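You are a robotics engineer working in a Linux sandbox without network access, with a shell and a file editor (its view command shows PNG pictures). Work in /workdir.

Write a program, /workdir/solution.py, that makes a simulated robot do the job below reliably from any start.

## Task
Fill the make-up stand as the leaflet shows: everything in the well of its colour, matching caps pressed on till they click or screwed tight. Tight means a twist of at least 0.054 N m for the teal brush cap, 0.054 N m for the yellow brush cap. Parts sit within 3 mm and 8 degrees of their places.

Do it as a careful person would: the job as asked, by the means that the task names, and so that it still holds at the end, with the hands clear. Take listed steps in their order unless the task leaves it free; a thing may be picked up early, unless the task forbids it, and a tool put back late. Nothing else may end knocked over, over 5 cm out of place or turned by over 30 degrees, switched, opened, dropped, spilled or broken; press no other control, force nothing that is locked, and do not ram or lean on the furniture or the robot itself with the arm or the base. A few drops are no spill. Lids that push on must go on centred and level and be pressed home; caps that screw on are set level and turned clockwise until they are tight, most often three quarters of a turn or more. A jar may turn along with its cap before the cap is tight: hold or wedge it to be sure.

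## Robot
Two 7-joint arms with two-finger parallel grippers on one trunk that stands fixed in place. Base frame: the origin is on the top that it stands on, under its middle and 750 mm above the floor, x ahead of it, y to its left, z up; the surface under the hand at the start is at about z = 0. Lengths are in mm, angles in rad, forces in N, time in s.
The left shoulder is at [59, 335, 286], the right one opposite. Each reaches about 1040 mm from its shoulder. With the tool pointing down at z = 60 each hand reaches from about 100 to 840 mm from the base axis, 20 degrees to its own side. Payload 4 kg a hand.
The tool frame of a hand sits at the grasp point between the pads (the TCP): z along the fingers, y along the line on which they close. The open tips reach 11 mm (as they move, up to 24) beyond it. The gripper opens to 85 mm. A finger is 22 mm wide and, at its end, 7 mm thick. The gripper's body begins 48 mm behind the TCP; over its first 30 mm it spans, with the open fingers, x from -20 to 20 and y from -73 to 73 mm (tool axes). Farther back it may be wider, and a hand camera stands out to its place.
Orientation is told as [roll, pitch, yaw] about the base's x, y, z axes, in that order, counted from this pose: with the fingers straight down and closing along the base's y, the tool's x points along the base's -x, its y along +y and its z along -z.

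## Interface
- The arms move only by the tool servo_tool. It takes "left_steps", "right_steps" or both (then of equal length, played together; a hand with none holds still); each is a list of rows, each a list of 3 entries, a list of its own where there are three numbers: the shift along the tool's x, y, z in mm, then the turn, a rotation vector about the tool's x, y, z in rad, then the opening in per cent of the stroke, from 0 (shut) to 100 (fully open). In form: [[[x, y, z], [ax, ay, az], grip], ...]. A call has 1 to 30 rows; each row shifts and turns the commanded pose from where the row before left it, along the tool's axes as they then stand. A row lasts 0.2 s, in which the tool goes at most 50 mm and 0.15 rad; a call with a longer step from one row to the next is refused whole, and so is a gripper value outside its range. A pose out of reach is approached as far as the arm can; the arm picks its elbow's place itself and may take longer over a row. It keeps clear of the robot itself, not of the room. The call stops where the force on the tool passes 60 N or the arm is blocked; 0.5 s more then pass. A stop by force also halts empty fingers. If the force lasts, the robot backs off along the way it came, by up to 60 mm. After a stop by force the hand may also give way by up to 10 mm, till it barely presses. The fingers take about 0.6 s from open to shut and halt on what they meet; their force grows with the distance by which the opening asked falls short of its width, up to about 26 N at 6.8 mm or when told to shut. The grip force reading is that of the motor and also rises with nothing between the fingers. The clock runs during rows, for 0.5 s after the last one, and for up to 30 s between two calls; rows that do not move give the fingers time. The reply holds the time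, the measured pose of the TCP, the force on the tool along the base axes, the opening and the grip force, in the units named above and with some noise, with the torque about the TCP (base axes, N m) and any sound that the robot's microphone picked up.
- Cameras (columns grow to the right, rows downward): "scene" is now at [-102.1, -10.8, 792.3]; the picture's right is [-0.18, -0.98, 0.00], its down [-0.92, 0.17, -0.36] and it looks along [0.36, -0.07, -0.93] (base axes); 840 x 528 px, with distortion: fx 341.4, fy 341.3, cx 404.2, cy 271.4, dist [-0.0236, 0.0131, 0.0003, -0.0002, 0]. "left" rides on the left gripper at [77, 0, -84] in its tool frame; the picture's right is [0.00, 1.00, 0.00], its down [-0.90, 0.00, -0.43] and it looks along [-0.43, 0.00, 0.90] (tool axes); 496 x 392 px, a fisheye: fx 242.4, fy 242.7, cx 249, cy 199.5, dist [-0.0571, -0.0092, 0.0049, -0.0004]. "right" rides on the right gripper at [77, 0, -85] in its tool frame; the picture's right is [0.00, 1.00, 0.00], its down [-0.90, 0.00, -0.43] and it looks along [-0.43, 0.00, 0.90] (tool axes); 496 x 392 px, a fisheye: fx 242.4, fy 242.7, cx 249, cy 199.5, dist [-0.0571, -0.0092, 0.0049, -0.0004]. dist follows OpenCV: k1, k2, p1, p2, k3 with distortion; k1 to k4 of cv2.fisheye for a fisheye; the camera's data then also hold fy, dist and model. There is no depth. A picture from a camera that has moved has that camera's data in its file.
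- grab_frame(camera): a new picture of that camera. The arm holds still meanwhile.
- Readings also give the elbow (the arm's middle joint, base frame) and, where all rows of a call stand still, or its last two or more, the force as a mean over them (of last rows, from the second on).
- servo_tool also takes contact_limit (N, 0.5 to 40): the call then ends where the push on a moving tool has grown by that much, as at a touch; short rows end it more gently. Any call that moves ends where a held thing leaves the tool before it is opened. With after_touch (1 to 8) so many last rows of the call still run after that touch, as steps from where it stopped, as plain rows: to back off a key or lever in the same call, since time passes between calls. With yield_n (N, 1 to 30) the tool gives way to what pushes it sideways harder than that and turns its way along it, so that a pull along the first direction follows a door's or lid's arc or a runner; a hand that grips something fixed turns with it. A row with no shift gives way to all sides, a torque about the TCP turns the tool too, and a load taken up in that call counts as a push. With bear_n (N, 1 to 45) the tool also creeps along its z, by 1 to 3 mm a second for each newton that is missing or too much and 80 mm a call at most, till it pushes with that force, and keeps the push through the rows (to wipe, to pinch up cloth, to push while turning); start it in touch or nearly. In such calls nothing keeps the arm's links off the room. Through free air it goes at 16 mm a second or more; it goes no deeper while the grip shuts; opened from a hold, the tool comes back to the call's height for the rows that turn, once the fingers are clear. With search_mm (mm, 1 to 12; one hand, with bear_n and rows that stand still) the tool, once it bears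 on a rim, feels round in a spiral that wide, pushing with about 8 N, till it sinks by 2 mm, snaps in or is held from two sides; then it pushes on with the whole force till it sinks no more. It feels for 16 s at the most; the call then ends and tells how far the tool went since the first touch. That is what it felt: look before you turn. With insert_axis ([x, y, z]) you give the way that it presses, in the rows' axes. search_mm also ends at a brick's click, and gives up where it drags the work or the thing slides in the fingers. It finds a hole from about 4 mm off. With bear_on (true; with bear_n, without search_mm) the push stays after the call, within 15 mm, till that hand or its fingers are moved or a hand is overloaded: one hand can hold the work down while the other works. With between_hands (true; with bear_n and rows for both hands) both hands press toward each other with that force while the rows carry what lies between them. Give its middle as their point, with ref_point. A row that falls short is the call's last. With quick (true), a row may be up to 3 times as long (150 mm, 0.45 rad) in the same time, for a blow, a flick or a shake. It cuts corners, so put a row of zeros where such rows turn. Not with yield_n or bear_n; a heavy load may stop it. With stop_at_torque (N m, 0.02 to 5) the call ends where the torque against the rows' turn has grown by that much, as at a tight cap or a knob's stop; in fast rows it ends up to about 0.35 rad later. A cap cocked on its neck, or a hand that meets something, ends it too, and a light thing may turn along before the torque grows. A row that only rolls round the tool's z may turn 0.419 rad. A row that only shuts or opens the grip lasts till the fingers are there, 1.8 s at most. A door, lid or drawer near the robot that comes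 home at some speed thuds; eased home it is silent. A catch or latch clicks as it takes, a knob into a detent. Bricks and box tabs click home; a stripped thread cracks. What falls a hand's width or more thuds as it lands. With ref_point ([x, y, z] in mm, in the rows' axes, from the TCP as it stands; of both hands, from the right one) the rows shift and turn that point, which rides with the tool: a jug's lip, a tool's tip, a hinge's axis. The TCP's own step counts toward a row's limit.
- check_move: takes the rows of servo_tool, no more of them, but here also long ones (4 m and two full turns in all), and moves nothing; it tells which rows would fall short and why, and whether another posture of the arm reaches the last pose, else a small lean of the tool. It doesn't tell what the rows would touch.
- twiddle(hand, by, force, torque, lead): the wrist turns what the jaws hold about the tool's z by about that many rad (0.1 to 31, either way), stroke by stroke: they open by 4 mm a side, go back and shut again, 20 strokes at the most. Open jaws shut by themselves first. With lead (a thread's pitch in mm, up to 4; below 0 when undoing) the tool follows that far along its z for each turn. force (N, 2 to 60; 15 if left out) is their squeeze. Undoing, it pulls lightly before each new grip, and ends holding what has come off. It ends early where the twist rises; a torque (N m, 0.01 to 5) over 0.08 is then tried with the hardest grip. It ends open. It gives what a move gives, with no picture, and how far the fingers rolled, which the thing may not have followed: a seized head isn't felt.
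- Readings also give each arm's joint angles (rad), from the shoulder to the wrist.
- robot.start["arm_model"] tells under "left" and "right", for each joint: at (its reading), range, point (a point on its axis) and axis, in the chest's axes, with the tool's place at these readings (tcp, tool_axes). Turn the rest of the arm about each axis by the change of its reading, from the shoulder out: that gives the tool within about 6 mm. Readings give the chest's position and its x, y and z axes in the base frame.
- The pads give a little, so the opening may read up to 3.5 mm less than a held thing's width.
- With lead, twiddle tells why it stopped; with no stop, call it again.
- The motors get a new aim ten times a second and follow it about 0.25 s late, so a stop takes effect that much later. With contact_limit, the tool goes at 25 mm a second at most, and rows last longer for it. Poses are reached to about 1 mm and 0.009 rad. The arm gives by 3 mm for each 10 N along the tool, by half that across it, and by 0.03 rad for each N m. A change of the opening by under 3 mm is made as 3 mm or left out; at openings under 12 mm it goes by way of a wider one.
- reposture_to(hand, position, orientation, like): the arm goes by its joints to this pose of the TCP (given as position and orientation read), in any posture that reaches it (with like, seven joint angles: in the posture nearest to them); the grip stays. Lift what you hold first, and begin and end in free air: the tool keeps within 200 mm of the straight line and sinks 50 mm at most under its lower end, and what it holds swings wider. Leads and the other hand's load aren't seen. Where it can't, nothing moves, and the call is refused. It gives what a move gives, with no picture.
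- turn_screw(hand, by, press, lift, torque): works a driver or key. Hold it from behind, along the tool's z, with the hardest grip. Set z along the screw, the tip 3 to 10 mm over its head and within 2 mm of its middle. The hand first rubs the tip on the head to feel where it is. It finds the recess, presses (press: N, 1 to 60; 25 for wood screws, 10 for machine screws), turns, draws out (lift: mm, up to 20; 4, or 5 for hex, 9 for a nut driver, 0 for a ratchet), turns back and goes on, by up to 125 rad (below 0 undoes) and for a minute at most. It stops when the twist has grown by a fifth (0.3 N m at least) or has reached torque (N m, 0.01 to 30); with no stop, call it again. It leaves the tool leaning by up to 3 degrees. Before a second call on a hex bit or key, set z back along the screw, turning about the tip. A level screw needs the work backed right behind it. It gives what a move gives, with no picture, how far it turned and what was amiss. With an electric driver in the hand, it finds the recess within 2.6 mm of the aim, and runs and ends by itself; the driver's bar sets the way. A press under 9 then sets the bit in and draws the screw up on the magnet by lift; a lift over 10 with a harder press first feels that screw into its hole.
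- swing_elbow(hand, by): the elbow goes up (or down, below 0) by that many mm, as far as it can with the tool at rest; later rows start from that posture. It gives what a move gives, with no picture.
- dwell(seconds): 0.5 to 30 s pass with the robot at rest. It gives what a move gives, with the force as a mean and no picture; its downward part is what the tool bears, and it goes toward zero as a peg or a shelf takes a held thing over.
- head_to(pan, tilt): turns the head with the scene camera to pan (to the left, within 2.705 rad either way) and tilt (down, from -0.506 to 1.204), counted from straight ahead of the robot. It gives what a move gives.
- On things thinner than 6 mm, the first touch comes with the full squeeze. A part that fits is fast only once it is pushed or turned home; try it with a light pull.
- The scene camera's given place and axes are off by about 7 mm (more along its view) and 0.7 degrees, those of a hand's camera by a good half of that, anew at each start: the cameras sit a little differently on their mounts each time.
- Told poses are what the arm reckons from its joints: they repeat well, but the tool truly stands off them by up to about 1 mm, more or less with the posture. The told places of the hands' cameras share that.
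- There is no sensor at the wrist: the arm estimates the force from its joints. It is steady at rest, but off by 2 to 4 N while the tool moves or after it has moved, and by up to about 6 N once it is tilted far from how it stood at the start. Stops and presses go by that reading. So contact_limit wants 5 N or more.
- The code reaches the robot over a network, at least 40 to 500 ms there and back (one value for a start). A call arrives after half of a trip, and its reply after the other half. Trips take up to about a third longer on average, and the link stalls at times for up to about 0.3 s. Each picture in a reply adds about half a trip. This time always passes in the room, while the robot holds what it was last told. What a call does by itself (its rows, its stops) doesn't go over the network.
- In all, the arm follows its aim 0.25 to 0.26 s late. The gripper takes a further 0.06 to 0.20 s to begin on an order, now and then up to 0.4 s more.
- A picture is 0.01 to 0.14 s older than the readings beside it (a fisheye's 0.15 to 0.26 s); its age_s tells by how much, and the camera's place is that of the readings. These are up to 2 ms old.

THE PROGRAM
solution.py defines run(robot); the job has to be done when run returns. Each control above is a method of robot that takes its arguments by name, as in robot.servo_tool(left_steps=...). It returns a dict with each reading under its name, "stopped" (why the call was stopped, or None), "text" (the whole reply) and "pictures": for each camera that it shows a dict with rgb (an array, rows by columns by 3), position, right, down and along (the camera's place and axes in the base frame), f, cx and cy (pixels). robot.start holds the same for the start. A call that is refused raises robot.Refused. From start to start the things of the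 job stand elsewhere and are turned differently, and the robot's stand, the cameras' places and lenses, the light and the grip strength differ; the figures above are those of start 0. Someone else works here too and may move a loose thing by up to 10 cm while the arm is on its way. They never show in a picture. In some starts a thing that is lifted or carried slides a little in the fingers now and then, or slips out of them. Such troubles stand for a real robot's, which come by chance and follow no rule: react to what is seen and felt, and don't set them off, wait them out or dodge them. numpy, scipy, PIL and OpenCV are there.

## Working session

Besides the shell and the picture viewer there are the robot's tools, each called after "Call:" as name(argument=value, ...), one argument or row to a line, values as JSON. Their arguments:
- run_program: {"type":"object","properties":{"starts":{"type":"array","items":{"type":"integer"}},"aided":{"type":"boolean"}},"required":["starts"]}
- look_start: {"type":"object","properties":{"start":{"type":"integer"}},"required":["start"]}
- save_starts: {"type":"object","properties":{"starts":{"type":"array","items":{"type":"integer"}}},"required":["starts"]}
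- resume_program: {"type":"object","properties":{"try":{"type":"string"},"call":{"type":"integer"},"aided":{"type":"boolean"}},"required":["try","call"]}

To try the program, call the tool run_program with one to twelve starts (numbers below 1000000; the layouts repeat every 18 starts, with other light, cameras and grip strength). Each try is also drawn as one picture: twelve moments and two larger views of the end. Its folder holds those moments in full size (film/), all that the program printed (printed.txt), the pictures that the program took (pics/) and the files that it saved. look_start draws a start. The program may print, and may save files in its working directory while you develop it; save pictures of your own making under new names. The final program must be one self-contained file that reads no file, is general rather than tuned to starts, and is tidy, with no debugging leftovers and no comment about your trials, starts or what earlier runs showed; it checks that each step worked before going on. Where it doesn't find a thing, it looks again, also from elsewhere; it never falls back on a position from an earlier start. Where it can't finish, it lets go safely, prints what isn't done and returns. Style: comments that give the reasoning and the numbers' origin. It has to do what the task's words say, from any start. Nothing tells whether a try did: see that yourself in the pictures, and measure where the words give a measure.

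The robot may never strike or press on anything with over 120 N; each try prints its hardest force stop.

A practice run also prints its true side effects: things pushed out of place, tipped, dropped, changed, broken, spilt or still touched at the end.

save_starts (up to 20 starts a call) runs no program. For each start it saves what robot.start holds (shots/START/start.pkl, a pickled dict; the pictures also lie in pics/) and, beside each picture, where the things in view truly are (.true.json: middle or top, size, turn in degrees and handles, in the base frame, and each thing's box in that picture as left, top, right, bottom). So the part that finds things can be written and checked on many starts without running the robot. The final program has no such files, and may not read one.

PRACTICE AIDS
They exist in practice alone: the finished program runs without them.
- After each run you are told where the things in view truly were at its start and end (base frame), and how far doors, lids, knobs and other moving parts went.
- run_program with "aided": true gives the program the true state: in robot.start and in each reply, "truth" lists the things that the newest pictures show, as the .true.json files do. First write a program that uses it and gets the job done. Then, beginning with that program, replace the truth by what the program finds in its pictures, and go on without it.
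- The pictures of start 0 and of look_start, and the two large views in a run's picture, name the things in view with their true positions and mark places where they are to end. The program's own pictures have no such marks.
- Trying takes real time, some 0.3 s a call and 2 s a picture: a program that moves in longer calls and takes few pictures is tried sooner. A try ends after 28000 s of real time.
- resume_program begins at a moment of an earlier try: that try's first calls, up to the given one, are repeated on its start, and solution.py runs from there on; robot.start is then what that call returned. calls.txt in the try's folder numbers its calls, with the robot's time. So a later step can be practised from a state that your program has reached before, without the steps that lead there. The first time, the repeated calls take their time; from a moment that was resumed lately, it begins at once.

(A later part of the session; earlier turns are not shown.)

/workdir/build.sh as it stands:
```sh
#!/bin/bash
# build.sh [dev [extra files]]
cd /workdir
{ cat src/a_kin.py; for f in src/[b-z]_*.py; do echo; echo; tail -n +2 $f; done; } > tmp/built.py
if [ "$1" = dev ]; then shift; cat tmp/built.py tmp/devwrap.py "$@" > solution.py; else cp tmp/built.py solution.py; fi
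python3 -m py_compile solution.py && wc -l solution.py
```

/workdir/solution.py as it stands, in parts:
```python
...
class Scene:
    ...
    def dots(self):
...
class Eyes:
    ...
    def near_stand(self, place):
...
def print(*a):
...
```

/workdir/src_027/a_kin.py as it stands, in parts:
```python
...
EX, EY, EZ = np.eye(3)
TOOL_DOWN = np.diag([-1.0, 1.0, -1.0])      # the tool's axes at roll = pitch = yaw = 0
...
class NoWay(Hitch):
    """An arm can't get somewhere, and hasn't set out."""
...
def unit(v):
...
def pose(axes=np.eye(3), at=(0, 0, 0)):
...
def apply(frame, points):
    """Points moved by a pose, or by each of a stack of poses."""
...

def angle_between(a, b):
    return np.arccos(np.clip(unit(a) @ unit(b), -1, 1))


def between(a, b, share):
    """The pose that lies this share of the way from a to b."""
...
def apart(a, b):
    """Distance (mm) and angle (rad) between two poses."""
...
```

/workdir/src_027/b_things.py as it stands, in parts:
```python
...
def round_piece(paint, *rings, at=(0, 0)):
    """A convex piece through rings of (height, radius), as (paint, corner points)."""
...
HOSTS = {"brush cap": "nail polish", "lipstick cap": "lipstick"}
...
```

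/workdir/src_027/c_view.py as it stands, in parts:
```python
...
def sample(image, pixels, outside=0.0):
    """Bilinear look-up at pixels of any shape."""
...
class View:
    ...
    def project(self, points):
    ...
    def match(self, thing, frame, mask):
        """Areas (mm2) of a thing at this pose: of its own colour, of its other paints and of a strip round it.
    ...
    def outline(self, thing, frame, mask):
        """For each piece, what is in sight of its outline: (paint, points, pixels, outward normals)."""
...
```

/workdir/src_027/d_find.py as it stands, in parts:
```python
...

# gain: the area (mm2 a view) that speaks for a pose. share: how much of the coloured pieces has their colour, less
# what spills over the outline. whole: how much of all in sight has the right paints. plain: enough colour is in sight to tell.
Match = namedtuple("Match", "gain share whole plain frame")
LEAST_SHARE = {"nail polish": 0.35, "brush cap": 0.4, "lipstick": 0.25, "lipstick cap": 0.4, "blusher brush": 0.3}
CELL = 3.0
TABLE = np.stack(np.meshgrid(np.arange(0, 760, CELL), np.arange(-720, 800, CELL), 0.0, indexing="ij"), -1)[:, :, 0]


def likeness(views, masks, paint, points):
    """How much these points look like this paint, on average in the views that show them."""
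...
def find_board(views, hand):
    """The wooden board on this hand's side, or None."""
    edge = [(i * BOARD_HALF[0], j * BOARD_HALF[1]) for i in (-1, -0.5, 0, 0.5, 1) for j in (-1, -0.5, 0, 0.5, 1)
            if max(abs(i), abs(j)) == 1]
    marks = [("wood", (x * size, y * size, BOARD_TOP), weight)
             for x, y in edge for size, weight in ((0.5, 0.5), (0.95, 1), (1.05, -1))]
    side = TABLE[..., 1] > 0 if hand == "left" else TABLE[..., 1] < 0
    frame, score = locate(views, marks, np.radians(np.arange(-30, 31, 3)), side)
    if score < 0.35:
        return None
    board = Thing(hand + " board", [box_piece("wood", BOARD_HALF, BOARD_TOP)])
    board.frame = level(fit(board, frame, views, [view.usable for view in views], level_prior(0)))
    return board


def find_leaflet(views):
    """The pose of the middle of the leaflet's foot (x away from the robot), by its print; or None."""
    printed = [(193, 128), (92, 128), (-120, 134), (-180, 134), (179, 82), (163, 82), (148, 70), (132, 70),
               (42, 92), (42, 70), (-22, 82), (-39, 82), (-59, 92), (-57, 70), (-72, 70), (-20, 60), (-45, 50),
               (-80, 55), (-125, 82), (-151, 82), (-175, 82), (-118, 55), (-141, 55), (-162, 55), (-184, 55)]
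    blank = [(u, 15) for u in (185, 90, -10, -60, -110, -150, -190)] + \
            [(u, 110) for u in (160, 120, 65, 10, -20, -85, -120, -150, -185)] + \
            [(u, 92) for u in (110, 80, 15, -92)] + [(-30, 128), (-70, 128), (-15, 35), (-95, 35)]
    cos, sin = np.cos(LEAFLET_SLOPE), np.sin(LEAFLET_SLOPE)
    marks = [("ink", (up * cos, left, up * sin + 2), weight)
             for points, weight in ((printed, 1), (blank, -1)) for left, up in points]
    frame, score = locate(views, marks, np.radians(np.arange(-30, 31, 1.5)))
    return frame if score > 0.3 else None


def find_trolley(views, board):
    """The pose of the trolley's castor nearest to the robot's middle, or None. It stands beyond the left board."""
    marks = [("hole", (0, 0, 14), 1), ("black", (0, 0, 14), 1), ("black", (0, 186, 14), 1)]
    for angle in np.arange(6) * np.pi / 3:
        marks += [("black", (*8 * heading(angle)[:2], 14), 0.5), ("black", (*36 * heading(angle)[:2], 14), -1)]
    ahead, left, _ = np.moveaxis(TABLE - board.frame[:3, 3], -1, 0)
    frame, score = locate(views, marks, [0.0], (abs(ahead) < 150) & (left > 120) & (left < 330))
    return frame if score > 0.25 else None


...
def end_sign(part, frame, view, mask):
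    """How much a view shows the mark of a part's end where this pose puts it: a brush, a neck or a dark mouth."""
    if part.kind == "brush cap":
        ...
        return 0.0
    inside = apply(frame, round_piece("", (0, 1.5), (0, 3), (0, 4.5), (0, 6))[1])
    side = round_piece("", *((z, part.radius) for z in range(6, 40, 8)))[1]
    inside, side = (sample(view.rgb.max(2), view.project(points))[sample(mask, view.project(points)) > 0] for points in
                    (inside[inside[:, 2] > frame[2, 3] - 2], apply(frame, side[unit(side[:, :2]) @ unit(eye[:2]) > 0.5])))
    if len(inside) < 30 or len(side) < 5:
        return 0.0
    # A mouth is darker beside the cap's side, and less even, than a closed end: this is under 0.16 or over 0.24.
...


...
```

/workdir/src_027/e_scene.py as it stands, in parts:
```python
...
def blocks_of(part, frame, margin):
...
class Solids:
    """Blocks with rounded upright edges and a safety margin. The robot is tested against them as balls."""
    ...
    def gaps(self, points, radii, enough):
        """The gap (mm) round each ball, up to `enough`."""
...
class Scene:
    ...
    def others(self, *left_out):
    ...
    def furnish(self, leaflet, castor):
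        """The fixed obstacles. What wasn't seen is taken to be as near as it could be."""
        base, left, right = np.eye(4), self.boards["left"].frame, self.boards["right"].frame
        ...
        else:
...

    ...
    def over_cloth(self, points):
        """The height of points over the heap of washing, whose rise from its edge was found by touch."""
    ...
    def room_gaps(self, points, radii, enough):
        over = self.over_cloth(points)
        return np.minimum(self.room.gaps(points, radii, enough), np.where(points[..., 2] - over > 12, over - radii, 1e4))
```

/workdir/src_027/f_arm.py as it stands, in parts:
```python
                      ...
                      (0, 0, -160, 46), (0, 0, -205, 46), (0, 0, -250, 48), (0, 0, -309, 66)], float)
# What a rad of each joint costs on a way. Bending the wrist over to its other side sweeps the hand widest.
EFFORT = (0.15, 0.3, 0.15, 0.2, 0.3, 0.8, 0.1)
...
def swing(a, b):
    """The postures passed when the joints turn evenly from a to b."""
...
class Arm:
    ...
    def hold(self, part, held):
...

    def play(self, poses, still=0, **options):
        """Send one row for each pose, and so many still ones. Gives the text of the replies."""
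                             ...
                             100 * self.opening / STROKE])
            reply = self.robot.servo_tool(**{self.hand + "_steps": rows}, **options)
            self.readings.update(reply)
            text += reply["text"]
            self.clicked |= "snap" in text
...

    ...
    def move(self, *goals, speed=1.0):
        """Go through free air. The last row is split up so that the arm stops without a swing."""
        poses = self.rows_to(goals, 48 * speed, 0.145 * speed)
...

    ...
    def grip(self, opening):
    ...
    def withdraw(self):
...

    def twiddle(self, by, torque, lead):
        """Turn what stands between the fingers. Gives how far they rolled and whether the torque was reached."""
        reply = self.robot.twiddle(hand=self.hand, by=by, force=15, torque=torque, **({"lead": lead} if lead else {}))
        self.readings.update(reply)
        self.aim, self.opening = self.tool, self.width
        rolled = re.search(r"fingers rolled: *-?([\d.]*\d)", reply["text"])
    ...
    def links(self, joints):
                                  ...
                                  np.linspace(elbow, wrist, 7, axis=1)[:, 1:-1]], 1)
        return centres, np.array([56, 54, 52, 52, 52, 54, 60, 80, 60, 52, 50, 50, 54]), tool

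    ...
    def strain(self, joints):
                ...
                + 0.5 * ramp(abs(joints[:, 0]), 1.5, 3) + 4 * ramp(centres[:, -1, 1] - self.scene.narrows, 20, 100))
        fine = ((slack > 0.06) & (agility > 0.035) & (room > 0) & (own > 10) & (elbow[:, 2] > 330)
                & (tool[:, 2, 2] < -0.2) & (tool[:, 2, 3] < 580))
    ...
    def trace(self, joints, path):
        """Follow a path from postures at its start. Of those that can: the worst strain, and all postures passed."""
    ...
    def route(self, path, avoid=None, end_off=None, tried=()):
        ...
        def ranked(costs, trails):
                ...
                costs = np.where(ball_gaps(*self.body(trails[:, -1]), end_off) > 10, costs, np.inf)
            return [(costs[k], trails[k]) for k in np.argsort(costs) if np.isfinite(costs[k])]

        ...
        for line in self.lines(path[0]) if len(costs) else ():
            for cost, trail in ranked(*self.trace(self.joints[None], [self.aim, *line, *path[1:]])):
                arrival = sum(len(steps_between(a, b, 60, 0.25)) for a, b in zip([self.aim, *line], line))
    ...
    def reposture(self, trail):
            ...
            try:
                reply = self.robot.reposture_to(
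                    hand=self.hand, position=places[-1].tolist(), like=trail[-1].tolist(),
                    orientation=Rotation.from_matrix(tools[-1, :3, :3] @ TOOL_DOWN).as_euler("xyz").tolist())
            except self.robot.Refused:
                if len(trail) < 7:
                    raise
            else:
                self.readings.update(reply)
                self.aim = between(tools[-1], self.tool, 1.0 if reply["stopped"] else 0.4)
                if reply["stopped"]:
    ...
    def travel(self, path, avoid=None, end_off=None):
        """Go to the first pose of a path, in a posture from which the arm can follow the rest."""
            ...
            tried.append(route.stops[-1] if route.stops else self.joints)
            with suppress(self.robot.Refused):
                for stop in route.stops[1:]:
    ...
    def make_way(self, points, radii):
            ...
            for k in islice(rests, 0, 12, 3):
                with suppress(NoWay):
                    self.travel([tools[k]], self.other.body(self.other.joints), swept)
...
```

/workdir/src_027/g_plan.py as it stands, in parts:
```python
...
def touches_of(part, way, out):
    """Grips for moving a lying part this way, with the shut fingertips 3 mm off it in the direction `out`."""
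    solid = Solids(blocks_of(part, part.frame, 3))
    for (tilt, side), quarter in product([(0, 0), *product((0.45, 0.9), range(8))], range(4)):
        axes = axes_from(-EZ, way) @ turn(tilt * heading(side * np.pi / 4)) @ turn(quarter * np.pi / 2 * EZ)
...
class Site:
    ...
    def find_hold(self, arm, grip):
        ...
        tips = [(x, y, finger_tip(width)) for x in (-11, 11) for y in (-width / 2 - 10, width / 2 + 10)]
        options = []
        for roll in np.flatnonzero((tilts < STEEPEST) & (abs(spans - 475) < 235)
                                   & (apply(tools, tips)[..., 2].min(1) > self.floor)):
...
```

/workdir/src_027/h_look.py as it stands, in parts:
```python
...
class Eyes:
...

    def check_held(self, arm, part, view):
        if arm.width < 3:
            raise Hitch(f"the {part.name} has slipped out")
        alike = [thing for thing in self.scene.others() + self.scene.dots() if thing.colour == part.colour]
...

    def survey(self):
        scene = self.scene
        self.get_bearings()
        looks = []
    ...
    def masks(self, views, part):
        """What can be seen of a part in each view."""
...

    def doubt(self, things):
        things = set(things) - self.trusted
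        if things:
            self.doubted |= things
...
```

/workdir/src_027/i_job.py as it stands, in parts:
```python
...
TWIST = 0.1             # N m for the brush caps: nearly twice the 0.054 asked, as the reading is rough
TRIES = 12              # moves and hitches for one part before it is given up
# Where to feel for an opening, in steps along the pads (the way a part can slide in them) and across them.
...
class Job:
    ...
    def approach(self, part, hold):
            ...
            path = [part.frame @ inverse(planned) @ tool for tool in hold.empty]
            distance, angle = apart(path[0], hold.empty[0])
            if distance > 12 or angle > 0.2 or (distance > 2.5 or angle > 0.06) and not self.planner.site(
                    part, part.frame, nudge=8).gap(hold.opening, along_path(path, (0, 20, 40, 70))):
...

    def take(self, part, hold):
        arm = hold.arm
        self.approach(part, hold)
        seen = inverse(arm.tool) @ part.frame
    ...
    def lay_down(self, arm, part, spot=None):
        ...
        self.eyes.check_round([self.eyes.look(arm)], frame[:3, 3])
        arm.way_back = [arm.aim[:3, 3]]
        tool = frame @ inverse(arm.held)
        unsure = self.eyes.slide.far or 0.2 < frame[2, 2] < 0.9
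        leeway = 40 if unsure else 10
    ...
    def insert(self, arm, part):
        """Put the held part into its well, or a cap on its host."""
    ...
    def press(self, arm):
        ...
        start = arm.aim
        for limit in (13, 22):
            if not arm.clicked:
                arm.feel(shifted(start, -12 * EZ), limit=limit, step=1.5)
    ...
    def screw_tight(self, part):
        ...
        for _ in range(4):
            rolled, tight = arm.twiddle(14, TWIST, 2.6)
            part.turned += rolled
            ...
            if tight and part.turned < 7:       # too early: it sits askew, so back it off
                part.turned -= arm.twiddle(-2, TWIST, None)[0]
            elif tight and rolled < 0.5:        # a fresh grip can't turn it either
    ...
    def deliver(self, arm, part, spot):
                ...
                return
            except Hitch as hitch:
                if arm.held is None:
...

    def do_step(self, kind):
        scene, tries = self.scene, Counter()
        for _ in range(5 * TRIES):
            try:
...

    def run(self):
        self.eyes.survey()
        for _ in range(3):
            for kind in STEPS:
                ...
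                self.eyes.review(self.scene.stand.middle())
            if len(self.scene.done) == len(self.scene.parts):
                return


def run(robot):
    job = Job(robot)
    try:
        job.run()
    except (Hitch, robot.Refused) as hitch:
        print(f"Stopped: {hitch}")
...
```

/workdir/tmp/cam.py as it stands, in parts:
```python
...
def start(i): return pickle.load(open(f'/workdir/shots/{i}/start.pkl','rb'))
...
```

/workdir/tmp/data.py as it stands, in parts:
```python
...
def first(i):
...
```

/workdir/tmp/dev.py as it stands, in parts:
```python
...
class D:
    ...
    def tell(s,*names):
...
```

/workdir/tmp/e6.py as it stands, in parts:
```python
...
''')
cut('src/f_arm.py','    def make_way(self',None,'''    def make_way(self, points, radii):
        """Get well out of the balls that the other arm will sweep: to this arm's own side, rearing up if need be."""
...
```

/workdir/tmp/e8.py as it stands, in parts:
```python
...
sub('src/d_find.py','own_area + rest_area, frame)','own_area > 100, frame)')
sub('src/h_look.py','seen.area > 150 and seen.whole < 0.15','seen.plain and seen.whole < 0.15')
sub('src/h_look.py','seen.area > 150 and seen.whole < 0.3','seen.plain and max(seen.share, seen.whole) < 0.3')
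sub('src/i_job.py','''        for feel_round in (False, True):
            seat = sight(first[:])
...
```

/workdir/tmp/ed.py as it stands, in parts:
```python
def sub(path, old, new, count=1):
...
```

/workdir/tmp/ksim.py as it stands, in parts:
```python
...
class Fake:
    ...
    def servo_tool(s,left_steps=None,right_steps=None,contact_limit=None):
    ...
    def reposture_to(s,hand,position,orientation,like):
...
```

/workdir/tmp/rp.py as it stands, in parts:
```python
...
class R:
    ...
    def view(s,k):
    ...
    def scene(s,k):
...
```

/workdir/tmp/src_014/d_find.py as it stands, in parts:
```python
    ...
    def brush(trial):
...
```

```bash
cd /workdir && cat tmp/pk.py | head -30; for r in 18:874.2 19:862.2 34:1198.8 35:1153.5 32:929.6; do echo "== $r"; awk -v t=${r#*:} '$1>t-75 && $1<t+22' runs/027_start${r%:*}/log.txt | grep "PLAN\|inhand\|sink\|PECK\|refit" | tail -n 17 | sed 's/stopped in row [0-9]* ([a-z]* hand)://' | cut -c1-130; done
```

```text
import sys,glob,re
for f in sorted(glob.glob(f'/workdir/runs/{sys.argv[1]}*/log.txt')):
    L=open(f).read().split('\n')
    for i,l in enumerate(L):
        if 'PECK' in l:
            seat=[float(x) for x in re.search(r'\[(.*)\]',l)[1].split()];out=[]
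            j=i-1
            while True:
                if 'feel' in L[j] and 'press' not in L[j]:
                    p=[float(x) for x in re.search(r'\[(.*?)\]',L[j])[1].split()];out.append('%.1f,%.1f:%.1f'%tuple(a-b for a,b in zip(p,seat)))
                j+=1
                if j>=len(L) or j>i and 'try_at' not in L[j]: break
            ih=next(x for x in L[i::-1] if 'inhand' in x);rf=next(x for x in L[i::-1] if 'refit' in x)
            print(f.split('/')[-2],l[:38].split(' seat')[0],'true',ih.split('true')[1],'host',rf.split('err')[-1].split('tilt')[0],' '.join(out))
== 18:874.2
  856.4 inhand pink lipstick cap true [ 0.5  0.1 -2.2] 0
  856.4 refit pink lipstick [0. 0. 0.] 0.0deg err [0.6 0.6 0. ] tilt 0/0
  860.0 inhand pink lipstick cap true [ 0.3 -0.1 -2.3] 0
  860.0 refit pink lipstick [0. 0. 0.] 0.0deg err [0.6 0.2 0. ] tilt 0/0
  863.4 #281 r insert.sink.feel 18 [214.2 -34.7  99.3] F [-0.6  0.4  1.6] w 20.3  TOUCH
  865.4 inhand pink lipstick cap true [ 0.1  0.2 -2.1] 0
  865.4 refit pink lipstick [0. 0. 0.] 0.0deg err [0.5 0.4 0. ] tilt 0/0
  868.9 #284 r insert.sink.feel 18 [214.1 -34.9  99.3] F [0.1 0.5 2.8] w 20.3  TOUCH
  870.9 inhand pink lipstick cap true [ 0.8 -0.  -1.6] 0
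  870.9 refit pink lipstick [0. 0. 0.] 0.0deg err [0.6 0.3 0. ] tilt 0/0
  874.2 #287 r insert.sink.feel 18 [215.  -34.5  99.9] F [-0.2 -0.9  3.6] w 20.3  TOUCH
  874.2 PECK pink lipstick cap seat [214.8 -35.   83.2]
  877.1 #289 r peck.sink.feel 9 [216.1 -34.8  99.8] F [-0.3  0.4  3.5] w 20.3  TOUCH
  880.7 #291 r peck.sink.feel 9 [213.2 -35.4  82.4] F [ 1.2 -0.3  3.7] w 20.3  TOUCH
  887.6 refit pink lipstick cap [0.7 0.7 0. ] 0.0deg err [ 0.3  1.  -0. ] tilt 0/0
  887.6 PLAN 0.3s purple lipstick cap [ 398.3 -137.8   10. ] z[0.02, 1.0, -0.0] right (55, 0) 0.2 32.0 -> None
  892.5 refit purple lipstick cap [-0.1 -0.2  0. ] 0.2deg err [ 0.2 -1.  -0. ] tilt 90/90
== 19:862.2
  843.8 inhand red lipstick cap true [-0.4  0.5 -2. ] 1
  843.8 refit red lipstick [0.9 0.5 0. ] 0.0deg err [1.4 0.7 0. ] tilt 0/0
  847.5 inhand red lipstick cap true [-0.1  0.2 -1.6] 1
  847.5 refit red lipstick [-0.2 -0.   0. ] 0.0deg err [ 1.5  0.7 -0. ] tilt 0/0
  851.1 #285 r insert.sink.feel 18 [313.6 -67.9 100.2] F [-0.8 -3.1  1.6] w 20.1  TOUCH
  853.1 inhand red lipstick cap true [ 0.4  0.3 -1.3] 1
  853.1 refit red lipstick [0.  0.1 0. ] 0.0deg err [ 1.4  0.7 -0. ] tilt 0/0
  856.6 #288 r insert.sink.feel 18 [313.3 -68.2 100. ] F [-0.7  0.7  3.1] w 20.1  TOUCH
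  858.7 inhand red lipstick cap true [-0.8  0.2 -1.8] 0
  858.7 refit red lipstick [ 0.1 -0.   0. ] 0.0deg err [ 1.6  0.9 -0. ] tilt 0/0
  862.2 #291 r insert.sink.feel 18 [313.4 -68.2  99.9] F [-0.9 -3.4  2.5] w 20.1  TOUCH
  862.2 PECK red lipstick cap seat [313.8 -67.8  82.8]
  865.2 #293 r peck.sink.feel 9 [312.9 -67.8 100.1] F [-1.4 -3.1  1.2] w 20.1  TOUCH
  868.0 #295 r peck.sink.feel 9 [314.6 -67.7 100.7] F [-0.7 -2.4  2.1] w 20.1  TOUCH
  870.9 #297 r peck.sink.feel 9 [314.5 -68.  100.6] F [-1.3 -0.8  4.3] w 20.1  TOUCH
  873.7 #299 r peck.sink.feel 9 [313.5 -67.3 100.1] F [-0.8 -1.8  3.5] w 20.1  TOUCH
  877.4 #301 r peck.sink.feel 9 [311.6 -68.5  82.6] F [-1.4 -2.4  3.4] w 20.1  TOUCH
== 34:1198.8
 1166.2 refit orange lipstick cap [-0.6 -0.   0. ] 0.0deg err [-1.1  1.  -0.1] tilt 0/0
 1178.2 inhand orange lipstick cap true [-0.5 -0.  -3.5] 1
 1178.2 refit orange lipstick [-0.  -0.5  0. ] 0.0deg err [-0.4  0.2 -0. ] tilt 0/0
 1182.2 inhand orange lipstick cap true [-1.  -0.2 -3.3] 0
 1182.2 refit orange lipstick [0.5 0.2 0. ] 0.0deg err [-0.   0.5 -0. ] tilt 0/0
 1186.2 #334 r insert.sink.feel 18 [248.2 -83.2 105.2] F [-0.7 -0.4  0.2] w 19.6  TOUCH
 1188.5 inhand orange lipstick cap true [-0.5 -0.1 -3.4] 0
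 1188.5 refit orange lipstick [-0.   0.1  0. ] 0.0deg err [-0.1  0.5 -0. ] tilt 0/0
 1192.6 #337 r insert.sink.feel 17 [247.7 -82.6 105.2] F [ 0.1 -0.3  1.2] w 19.6  TOUCH
 1194.9 inhand orange lipstick cap true [-1.4  0.2 -3.4] 1
 1194.9 refit orange lipstick [-0.  -0.1  0. ] 0.0deg err [-0.1  0.5 -0. ] tilt 0/0
 1198.8 #340 r insert.sink.feel 17 [247.6 -83.1 104.7] F [ 0.8  0.6 -0.6] w 19.6  TOUCH
 1198.8 PECK orange lipstick cap seat [248.  -82.8  89.5]
 1202.1 #342 r peck.sink.feel 9 [248.8 -82.3 105.3] F [-0.4  0.4  0.4] w 19.6  TOUCH
 1206.2 #344 r peck.sink.feel 9 [247.  -83.8  87.8] F [-0.2 -0.3  0.7] w 19.6  TOUCH
 1213.7 refit orange lipstick cap [-0.2 -0.4  0. ] 0.0deg err [-1.1  0.3 -0. ] tilt 0/0
 1213.7 PLAN 0.4s blue blusher brush [384.4 209.8  65.5] z[0.01, 0.0, 1.0] left (35, 1) 0.0 26.0 -> None
== 35:1153.5
 1118.4 refit red lipstick cap [-0.4  0.3  0. ] 0.2deg err [-0.6  0.7 -0. ] tilt 90/90
 1132.6 inhand red lipstick cap true [ 0.1 -0.4 -1.1] 3
 1132.6 refit red lipstick [0.9 0.3 0. ] 0.0deg err [-0.4  0.7  0. ] tilt 0/0
 1137.0 inhand red lipstick cap true [ 0.3  0.  -1. ] 3
 1137.0 refit red lipstick [-0.2  0.   0. ] 0.0deg err [-0.4  0.6  0. ] tilt 0/0
 1141.0 #325 r insert.sink.feel 18 [259.3 -76.5 103.2] F [1.6 1.8 2.4] w 19.9  TOUCH
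 1143.3 inhand red lipstick cap true [ 0.4 -0.5 -0.6] 3
 1143.3 refit red lipstick [ 0.1 -0.   0. ] 0.0deg err [-0.5  0.7  0. ] tilt 0/0
 1147.2 #328 r insert.sink.feel 17 [260.4 -76.9 103.2] F [0.5 1.1 2. ] w 19.9  TOUCH
 1149.4 inhand red lipstick cap true [ 0.3  0.7 -1.4] 3
 1149.4 refit red lipstick [-0.1  0.   0. ] 0.0deg err [-0.5  0.6  0. ] tilt 0/0
 1153.5 #331 r insert.sink.feel 18 [260.4 -77.  103.3] F [2.1 0.9 2.7] w 19.9  TOUCH
 1153.5 PECK red lipstick cap seat [260.  -77.   84.8]
 1157.6 #333 r peck.sink.feel 9 [258.5 -77.8  85.2] F [0.3 1.5 3.6] w 19.9  TOUCH
 1165.7 refit red lipstick cap [0. 0. 0.] 0.0deg err [-0.8  0.7 -0. ] tilt 0/0
 1165.7 PLAN 0.8s pink lipstick cap [ 218.2 -373.3   29.7] z[-0.0, 0.0, 1.0] right (24, 1) 0.3 32.0 -> None
 1170.2 refit pink lipstick cap [1.6 1.2 0. ] 0.0deg err [ 0.7  0.8 -0.3] tilt 0/0
== 32:929.6
  872.5 refit orange lipstick [-0.1 -0.1  0. ] 0.0deg err [-1.3 -0.3 -0. ] tilt 0/0
  876.7 #295 r insert.sink.feel 18 [269.6 -73.1  84.6] F [-0.3 -0.3  1.9] w 19.6  TOUCH
  883.4 refit orange lipstick cap [0.2 0.7 0. ] 0.0deg err [-1.3  0.5 -0. ] tilt 0/0
  883.4 PLAN 0.5s blue blusher brush [384.9 209.4  65.4] z[0.01, 0.01, 1.0] left (35, 1) 0.0 26.0 -> None
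  897.2 refit blue blusher brush [-1.5 -0.9  0. ] 0.0deg err [-1.6 -1.5  0.4] tilt 0/0
  901.9 refit blue blusher brush [0.3 0.2 0. ] 0.0deg err [-1.3 -1.3  0.4] tilt 0/0
  913.9 inhand blue blusher brush true [-1.2  0.1  2.1] 1
  919.7 inhand blue blusher brush true [-1.   0.1  1.2] 1
  922.0 #314 l insert.sink.feel 12 [330.3   8.3  86.9] F [ 0.5 -0.3  3.3] w 14.8  TOUCH
  923.5 inhand blue blusher brush true [-1.1  0.4  1.3] 1
  925.8 #317 l insert.sink.feel 13 [331.3   8.3  86.4] F [0.6 0.1 1.7] w 14.8  TOUCH
  927.4 inhand blue blusher brush true [-0.9 -0.2  1.6] 1
  929.6 #320 l insert.sink.feel 12 [331.6   7.8  86. ] F [-0.2 -0.1  1.8] w 14.8  TOUCH
  929.6 PECK blue blusher brush seat [330.9   8.3  70.5]
  932.6 #322 l peck.sink.feel 9 [327.1   9.1  87.2] F [-2.1 -1.2  0.5] w 14.8  TOUCH
  936.6 #324 l peck.sink.feel 9 [333.9   8.   71.2] F [-1.8 -0.6  2.5] w 14.8  TOUCH
  940.3 refit blue blusher brush [0. 0. 0.] 0.0deg err [-1.2  0.3  0. ] tilt 0/0
```

```bash
cd /workdir && python3 - <<'E'
import sys; sys.path.insert(0,'tmp')
from ed import *
sub('src/f_arm.py','''    def play(self, poses, still=0, **options):''','''    def order(self, control, **arguments):
        """Call one of the controls that move the arm, and take in the readings of its reply."""
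        try:
            reply = control(**arguments)
        except self.robot.Refused as refusal:
            self.aim = self.tool
            raise NoWay(f"a move of the {self.hand} arm was refused: {refusal}") from refusal
        self.readings.update(reply)
        return reply

    def play(self, poses, still=0, **options):''')
sub('src/f_arm.py','''            reply = self.robot.servo_tool(**{self.hand + "_steps": rows}, **options)
            self.readings.update(reply)
''','''            reply = self.order(self.robot.servo_tool, **{self.hand + "_steps": rows}, **options)
''')
sub('src/f_arm.py','''        reply = self.robot.twiddle(hand=self.hand, by=by, force=15, torque=torque, **({"lead": lead} if lead else {}))
        self.readings.update(reply)
''','''        reply = self.order(self.robot.twiddle, hand=self.hand, by=by, force=15, torque=torque, **thread)
''')
sub('src/f_arm.py','def twiddle(self, by, torque, lead):','def twiddle(self, by, torque, **thread):')
sub('src/i_job.py','arm.twiddle(14, TWIST, 2.6)','arm.twiddle(14, TWIST, lead=2.6)')
sub('src/i_job.py','arm.twiddle(-2, TWIST, None)','arm.twiddle(-2, TWIST)')
sub('src/f_arm.py','''                reply = self.robot.reposture_to(
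                    hand=self.hand, position=places[-1].tolist(), like=trail[-1].tolist(),
                    orientation=Rotation.from_matrix(tools[-1, :3, :3] @ TOOL_DOWN).as_euler("xyz").tolist())
            except self.robot.Refused:
                if len(trail) < 7:
                    raise
            else:
                self.readings.update(reply)
''','''                reply = self.order(
                    self.robot.reposture_to, hand=self.hand, position=places[-1].tolist(), like=trail[-1].tolist(),
                    orientation=Rotation.from_matrix(tools[-1, :3, :3] @ TOOL_DOWN).as_euler("xyz").tolist())
            except NoWay:
                if len(trail) < 7:
                    raise
            else:
''')
sub('src/f_arm.py','with suppress(self.robot.Refused):','with suppress(NoWay):')
sub('src/i_job.py','except (Hitch, robot.Refused) as hitch:','except Hitch as hitch:')
sub('src/i_job.py','''            if len(self.scene.done) == len(self.scene.parts):
                return
''','''            if len(self.scene.done) == len(self.scene.parts):
                break
        for arm in self.arms:
            with suppress(Hitch):
                arm.withdraw()
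                if self.eyes.near_stand(arm.aim[:3, 3]) and arm.aim[2, 3] < CLEAR:
                    arm.travel([pose(arm.aim[:3, :3], (*arm.aim[:2, 3], CLEAR))])
''')
sub('src/i_job.py','''TRIES = 12 ''','''CLEAR = 290.0           # mm: the height at which a hand ends over the stand, well clear of the blusher brush
TRIES = 12 ''')
s=open('src/a_kin.py').read()
open('src/a_kin.py','w').write('''"""Fills the make-up stand in the leaflet's order: nail polishes, their brush caps screwed tight, lipsticks, their
caps pressed on till they click, and the blusher brush.

Each hand camera is first calibrated on the stand's coloured dots. The parts are then found by fitting their shapes
to pictures from several sides, and looked at again as the hand comes near and while it holds them. For each part a
planner picks an arm and a grip that suit both where it lies and where it goes; where there is none, the part is laid
down elsewhere first. The whole arm is kept clear of the furniture. Each step is checked by touch, sound or sight,
and after a hitch the robot looks round and plans anew.
"""
'''+s)
E
./build.sh; awk 'length>120{print FILENAME":"FNR": "length": "$0}' src/*.py; python3 - <<'E'
import ast,re
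s=open('/workdir/solution.py').read();t=ast.parse(s)
names=[]
for n in ast.walk(t):
    if isinstance(n,(ast.Import,ast.ImportFrom)): names+=[a.asname or a.name for a in n.names]
    if isinstance(n,(ast.FunctionDef,ast.ClassDef)): names.append(n.name)
    if isinstance(n,ast.Attribute) and isinstance(n.ctx,ast.Store): names.append(n.attr)
for n in t.body:
    if isinstance(n,ast.Assign): names+=[x.id for a in n.targets for x in ast.walk(a) if isinstance(x,ast.Name)]
print([n for n in set(names) if len(re.findall(r'\b'+n+r'\b',s))<2])
for f in ast.walk(t):
    if isinstance(f,ast.FunctionDef):
        st={x.id for x in ast.walk(f) if isinstance(x,ast.Name) and isinstance(x.ctx,ast.Store)}|{a.arg for a in f.args.args}
        ld={x.id for x in ast.walk(f) if isinstance(x,ast.Name) and isinstance(x.ctx,ast.Load)}
        if st-ld-{'_','self'}: print(f.name,st-ld-{'_','self'})
E
```

```text
2487 solution.py
src/d_find.py:7: 127: # what spills over the outline. whole: how much of all in sight has the right paints. plain: enough colour is in sight to tell.
src/d_find.py:156: 122:                     (inside[inside[:, 2] > frame[2, 3] - 2], apply(frame, side[unit(side[:, :2]) @ unit(eye[:2]) > 0.5])))
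src/e_scene.py:163: 121:         return np.minimum(self.room.gaps(points, radii, enough), np.where(points[..., 2] - over > 12, over - radii, 1e4))
src/f_arm.py:15: 122: RESTS = np.array([(pan, lean, 0, elbow, 0, np.pi - lean - elbow - tilt, roll) for pan, lean, elbow, tilt, roll in product(
src/f_arm.py:278: 123:         """A Route of several swings to the start of one of these trails: they branch out from both ends till they meet."""
src/g_plan.py:89: 121:             places = apply(part.frame, part.core) + aside * np.cross(EZ, way) - lowest + np.arange(10, 60)[:, None] * out
src/g_plan.py:221: 122:         options = [(firmness * grip.cost + unsure * grip.blind + 6 * (arm.side * start.frame[1, 3] < -60) + tilts @ tilts,
src/g_plan.py:319: 123:         angles = [90, -90, 180, 150, -150] + [0, 30, -30] * (part.kind != "brush cap") + [60, -60, 120, -120] * part.square
src/i_job.py:95: 121:         """Bring the held part over the first of these poses at which, or up to `drops` mm over which, it can be left."""
src/i_job.py:144: 122:         guided = 23 * (part.kind == "lipstick cap")     # below this height the stick is in the cap, so the error is small
['angle_between']
route {'cost'}
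```

```bash
cd /workdir && python3 - <<'E'
import sys; sys.path.insert(0,'tmp')
from ed import *
sub('src/a_kin.py','''def angle_between(a, b):
    return np.arccos(np.clip(unit(a) @ unit(b), -1, 1))


''','')
sub('src/d_find.py','''# gain: the area (mm2 a view) that speaks for a pose. share: how much of the coloured pieces has their colour, less
# what spills over the outline. whole: how much of all in sight has the right paints. plain: enough colour is in sight to tell.
Match = namedtuple("Match", "gain share whole plain frame")
LEAST_SHARE = {"nail polish": 0.35, "brush cap": 0.4, "lipstick": 0.25, "lipstick cap": 0.4, "blusher brush": 0.3}
CELL = 3.0
''','''# gain: the area (mm2 a view) that speaks for a pose.
# share: how much of the coloured pieces has their colour, less what spills over the outline.
# whole: how much of all that is in sight has the right paints.
# plain: whether enough of the coloured pieces is in sight to tell.
Match = namedtuple("Match", "gain share whole plain frame")
# About half the share that each kind has at its true pose; glare takes the rest.
LEAST_SHARE = {"nail polish": 0.35, "brush cap": 0.4, "lipstick": 0.25, "lipstick cap": 0.4, "blusher brush": 0.3}
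CELL = 3.0      # mm: the mesh of the maps of the table, which cover all that the hands can reach
''')
sub('src/d_find.py','''    side = round_piece("", *((z, part.radius) for z in range(6, 40, 8)))[1]
    inside, side = (sample(view.rgb.max(2), view.project(points))[sample(mask, view.project(points)) > 0] for points in
                    (inside[inside[:, 2] > frame[2, 3] - 2], apply(frame, side[unit(side[:, :2]) @ unit(eye[:2]) > 0.5])))
''','''    side = round_piece("", *((z, part.radius) for z in range(6, 40, 8)))[1]
    inside, side = inside[inside[:, 2] > frame[2, 3] - 2], apply(frame, side[unit(side[:, :2]) @ unit(eye[:2]) > 0.5])
    inside, side = (sample(view.rgb.max(2), pixels)[sample(mask, pixels) > 0]
                    for pixels in map(view.project, (inside, side)))
''')
sub('src/e_scene.py','''        over = self.over_cloth(points)
        return np.minimum(self.room.gaps(points, radii, enough), np.where(points[..., 2] - over > 12, over - radii, 1e4))''','''        """The gaps round balls to the furniture and the heap of washing, less its flat hem."""
        over = self.over_cloth(points)
        heap = np.where(points[..., 2] - over > 12, over - radii, np.inf)
        return np.minimum(self.room.gaps(points, radii, enough), heap)''')
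sub('src/f_arm.py','''RESTS = np.array([(pan, lean, 0, elbow, 0, np.pi - lean - elbow - tilt, roll) for pan, lean, elbow, tilt, roll in product(
    np.linspace(-1.2, 1.2, 9), (0.4, 0.15, -0.2, -0.5, -0.8), (1.6, 1.9, 2.2), (0, 0.5, 1), (-2.2, -1.1, 0, 1.1, 2.2))])''','''RESTS = np.array([(pan, lean, 0, elbow, 0, np.pi - lean - elbow - tilt, roll)
                  for pan, roll in product(np.linspace(-1.2, 1.2, 9), np.linspace(-2.2, 2.2, 5))
                  for lean, elbow, tilt in product((0.4, 0.15, -0.2, -0.5, -0.8), (1.6, 1.9, 2.2), (0, 0.5, 1))])''')
sub('src/f_arm.py','''"""A Route of several swings to the start of one of these trails: they branch out from both ends till they meet."""''','''"""A Route of several swings to one of these trails. They branch out from both ends till they meet."""''')
sub('src/f_arm.py','''            return [(costs[k], trails[k]) for k in np.argsort(costs) if np.isfinite(costs[k])]''','''            return [(costs[k], trails[k]) for k in np.argsort(costs) if np.isfinite(costs[k])]''')
sub('src/f_arm.py','for cost, trail in ranked(*self.trace(','for _, trail in ranked(*self.trace(')
sub('src/g_plan.py','''            places = apply(part.frame, part.core) + aside * np.cross(EZ, way) - lowest + np.arange(10, 60)[:, None] * out
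''','''            places = core + aside * np.cross(EZ, way) - lowest + np.arange(10, 60)[:, None] * out
''')
sub('src/g_plan.py','''    solid = Solids(blocks_of(part, part.frame, 3))
''','''    solid, core = Solids(blocks_of(part, part.frame, 3)), apply(part.frame, part.core)
''')
sub('src/g_plan.py','''        options = [(firmness * grip.cost + unsure * grip.blind + 6 * (arm.side * start.frame[1, 3] < -60) + tilts @ tilts,
                    (arm, grip, tilts ** 2))
''','''        across = {arm: 6 * (arm.side * start.frame[1, 3] < -60) for arm in self.arms}       # the other must make way
        options = [(firmness * grip.cost + unsure * grip.blind + across[arm] + tilts @ tilts, (arm, grip, tilts ** 2))
''')
sub('src/g_plan.py','''        angles = [90, -90, 180, 150, -150] + [0, 30, -30] * (part.kind != "brush cap") + [60, -60, 120, -120] * part.square
''','''        angles = [90, -90, 180, 150, -150] + [0, 30, -30] * (part.kind != "brush cap")
        angles += [60, -60, 120, -120] * part.square
''')
sub('src/i_job.py','''"""Bring the held part over the first of these poses at which, or up to `drops` mm over which, it can be left."""''','''"""Bring the held part over the first of these poses at which, or `drops` mm over which, it can be left."""''')
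sub('src/i_job.py','''        guided = 23 * (part.kind == "lipstick cap")     # below this height the stick is in the cap, so the error is small
''','''        guided = 23 * (part.kind == "lipstick cap")     # below this the stick is in the cap, so the error is small
''')
E
./build.sh; awk 'length>120{print FILENAME":"FNR": "length": "$0}' src/*.py; cd tmp; (timeout 3000 python3 ksim.py jit=1 seed=2 drop=0.04 move=0.03 cpu=900 $(seq 18 41) > kgen.txt 2>&1 &) ; sleep 200; cat kgen.txt
```

```text
2491 solution.py
== 18 ok t=902 cpu=60 route=3 calls=233 pics=106 plan=46 moves=19 swings=4 hitch=1
== 19 ok t=796 cpu=42 route=3 calls=194 pics=93 plan=31 moves=15 swings=12
== 20 ok t=1021 cpu=50 route=5 calls=248 pics=116 plan=35 moves=21 swings=26 hitch=4
```

```bash
cd /workdir/tmp && cat > sh.py <<'E'
from rp import *
from collections import defaultdict
S=defaultdict(list)
for d in sorted(glob.glob('/workdir/runs/02[67]_start*')):
    r=R(d.split('/')[-1]);ks=[k for k,e in enumerate(r.P) if 'survey' in e['who'] and 'calibrate' not in e['who'] and 'get_bearings' not in e['who']]
    sc=r.scene(ks[-1]+1);ey=Eyes(None,sc,[])
    V={'right':[r.view(k) for k in ks[:4]],'left':[r.view(k) for k in ks[4:]]}
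    for p in sc.others():
        v=V['right' if p.kind in HOSTS else 'left'];S[p.kind].append(match(p,p.frame,v,ey.masks(v,p)).share)
for k,v in S.items(): print(k,len(v),np.percentile(v,(0,5,50,95)),LEAST_SHARE[k])
E
python3 sh.py; cat kgen.txt
```

```text
nail polish 36 [0.49 0.57 0.76 0.92] 0.35
brush cap 36 [0.73 0.78 0.88 0.93] 0.4
lipstick 72 [0.46 0.54 0.77 0.92] 0.25
lipstick cap 72 [0.67 0.7  0.87 0.94] 0.4
blusher brush 18 [0.39 0.4  0.49 0.6 ] 0.3
== 18 ok t=902 cpu=60 route=3 calls=233 pics=106 plan=46 moves=19 swings=4 hitch=1
== 19 ok t=796 cpu=42 route=3 calls=194 pics=93 plan=31 moves=15 swings=12
== 20 ok t=1021 cpu=50 route=5 calls=248 pics=116 plan=35 moves=21 swings=26 hitch=4
== 21 ok t=1080 cpu=146 route=8 calls=254 pics=108 swings=25 plan=121 moves=22 hitch=2
   118 PRINT nail polish: the right arm has no free way to [149.  86. 171.]
   539 PRINT lipstick: the left arm has no free way to [114. 132. 169.]
== 22 ok t=1013 cpu=81 route=5 calls=250 pics=111 plan=62 moves=20 swings=12 hitch=2
== 23 FAIL ['ye-np', 'te-bc', 'ye-bc', 'pi-l', 're-l', 'pu-l', 'or-l', 'pi-lc', 're-lc', 'pu-lc', 'or-lc', 'bl-bb'] t=268 cpu=77 route=3 calls=76 swings=6 pics=41 plan=70 moves=7 hitch=5
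    76 DROP teal nail polish [345.4 116.4  14. ] [-0.7  0.7  0. ]
   141 MOVED teal nail polish [237.5 -87.3  14. ] [1.  0.2 0. ]
   216 DROP yellow nail polish [379.  504.1  14. ] [-0.9  0.3  0. ]
   268 STUCK [('yellow nail polish', array([379. , 504.1,  14. ]), array([-0.9,  0.3,  0. ]))]
   268 CAPPED
== 24 ok t=865 cpu=36 route=4 calls=205 pics=93 plan=21 moves=15 swings=10
== 25 ok t=1109 cpu=97 route=6 swings=22 calls=264 pics=119 plan=79 moves=22 hitch=4
== 26 ok t=958 cpu=47 route=4 calls=230 pics=105 swings=20 plan=30 moves=18 hitch=2
```

```bash
cd /workdir && python3 - <<'E'
import sys; sys.path.insert(0,'tmp')
from ed import *
sub('src/d_find.py','''# About half the share that each kind has at its true pose; glare takes the rest.
LEAST_SHARE = {"nail polish": 0.35, "brush cap": 0.4, "lipstick": 0.25, "lipstick cap": 0.4, "blusher brush": 0.3}''','''# To count as found, a part needs up to half the share that its kind has at its true pose (0.5 to 0.9, for glare).
LEAST_SHARE = {"nail polish": 0.35, "brush cap": 0.4, "lipstick": 0.25, "lipstick cap": 0.4, "blusher brush": 0.25}''')
sub('src/d_find.py','''by its print; or None."""
''','''by its print; or None."""
    # Places on its lower half, in mm to the left and up the card.
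''')
sub('src/d_find.py','''It stands beyond the left board."""
''','''It stands beyond the left board."""
    # Two black wheels, 186 mm apart, with bare table round the nearer one.
''')
sub('src/d_find.py','''"""The wooden board on this hand's side, or None."""''','''"""The board on this hand's side, or None. There must be wood just inside its edge, and none just outside."""''')
sub('src/f_arm.py','''        return centres, np.array([56, 54, 52, 52, 52, 54, 60, 80, 60, 52, 50, 50, 54]), tool''','''        return centres, LINK_RADII, tool''')
sub('src/f_arm.py','''# What a rad of each joint costs''','''# The radii of evenly spaced balls that enclose the arm: seven on the upper arm, the elbow and five on the forearm.
LINK_RADII = np.array([56, 54, 52, 52, 52, 54, 60, 80, 60, 52, 50, 50, 54])
# What a rad of each joint costs''')
sub('src/f_arm.py','''        """Go through free air. The last row is split up so that the arm stops without a swing."""''','''        """Go through free air, in rows just under the servo's limits. The last is split, for a stop without a swing."""''')
sub('src/f_arm.py','''        fine = ((slack > 0.06)''','''        # The elbow stays over the shoulder and the hand points downward, under the height of the shelf and the head.
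        fine = ((slack > 0.06)''')
sub('src/e_scene.py','''"""The fixed obstacles. What wasn't seen is taken to be as near as it could be."""''','''"""The furniture as blocks, with sizes measured in the pictures, placed by what was seen of it and the boards.
        A leaflet or trolley that wasn't found is given all the room that it could take up."""''')
sub('src/g_plan.py','''        options = []
        for roll in np.flatnonzero(''','''        options = []        # the wrist can be from 240 to 710 mm from the shoulder
        for roll in np.flatnonzero(''')
sub('src/i_job.py','''        for limit in (13, 22):
''','''        for limit in (13, 22):      # it takes about 10 N, and no push fit takes over 24
''')
sub('src/i_job.py','''            distance, angle = apart(path[0], hold.empty[0])
''','''            # The plan's margins cover a small correction, a larger one is checked, and a large one needs a new plan.
            distance, angle = apart(path[0], hold.empty[0])
''')
sub('src/i_job.py','''    def take(self, part, hold):
        arm = hold.arm''','''    def take(self, part, hold):
        """Grip a part, and check by the opening that it is the right one."""
        arm = hold.arm''')
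sub('src/i_job.py','''        else:
            arm.way_back = [arm.aim[:3, 3]]
            with suppress(Hitch):''','''        else:       # no spot was reached: set it down gently where the hand is
            arm.way_back = [arm.aim[:3, 3]]
            with suppress(Hitch):''')
sub('src/i_job.py','''    def do_step(self, kind):
''','''    def do_step(self, kind):
        """Finish all parts of one kind, as far as that can be done."""
''')
sub('src/i_job.py','''    def run(self):
''','''    def run(self):
        """Take the leaflet's steps, look the stand over, and put right what is amiss."""
''')
sub('src/h_look.py','''    def survey(self):
''','''    def survey(self):
        """Calibrate the hand cameras and find everything."""
''')
sub('src/h_look.py','''    def doubt(self, things):
''','''    def doubt(self, things):
        """Break off the step, so that these things are looked at from all sides."""
''')
sub('src/h_look.py','''    def check_held(self, arm, part, view):
''','''    def check_held(self, arm, part, view):
        """See whether a part is still in the grip, and how."""
''')
E
./build.sh; awk 'length>120{print FILENAME":"FNR": "length": "$0}' src/*.py; sleep 420; tail -n +16 tmp/kgen.txt | cut -c1-170
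```

```text
2504 solution.py
== 26 ok t=958 cpu=47 route=4 calls=230 pics=105 swings=20 plan=30 moves=18 hitch=2
== 27 FAIL ['te-np', 'te-bc', 'ye-bc', 'pi-l', 're-l', 'pu-l', 'or-l', 'pi-lc', 're-lc', 'pu-lc', 'or-lc', 'bl-bb'] t=124 cpu=62 route=1 calls=38 pics=25 plan=60 moves=3 
    80 DROP teal nail polish [492.8 434.2  14. ] [-0.6  0.8  0. ]
   124 STUCK [('teal nail polish', array([492.8, 434.2,  14. ]), array([-0.6,  0.8,  0. ]))]
   124 CAPPED
== 28 ok t=979 cpu=58 route=5 calls=222 pics=102 plan=42 moves=18 swings=32
== 29 ok t=1151 cpu=109 route=6 calls=288 pics=127 plan=86 moves=24 swings=16 hitch=5
== 30 ok t=1007 cpu=95 route=7 calls=224 pics=102 plan=75 moves=17 swings=35 hitch=2
== 31 ok t=947 cpu=57 route=6 calls=221 pics=103 plan=39 moves=18 swings=27 hitch=1
== 32 ok t=1397 cpu=234 route=9 calls=319 pics=144 plan=203 moves=28 hitch=9 swings=50
== 33 ok t=893 cpu=46 route=5 calls=224 pics=102 swings=12 plan=29 moves=18
== 34 ok t=911 cpu=43 route=4 swings=10 calls=227 pics=102 plan=30 moves=18
== 35 ok t=1084 cpu=93 route=25 calls=238 swings=43 pics=108 plan=55 moves=24 hitch=7
   367 PRINT brush cap: the right arm has no free way to [ 151. -498.  169.]
   415 PRINT brush cap: the right arm has no free way to [ 156. -495.  171.]
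   415 PRINT brush cap: the right arm has no free way to [ 166. -498.  175.]
   415 PRINT brush cap: the right arm has no free way to [ 208. -467.  174.]
   415 PRINT brush cap: the right arm has no free way to [ 213. -465.  174.]
== 36 ok t=907 cpu=41 route=4 calls=222 pics=105 plan=27 moves=17 swings=13 hitch=4
```

```bash
cd /workdir && ./build.sh && cp -r src src_028 && cp solution.py tmp/solution_028.py && grep -c "truth\|pickle\|open(" solution.py
```

```text
2504 solution.py
0
```

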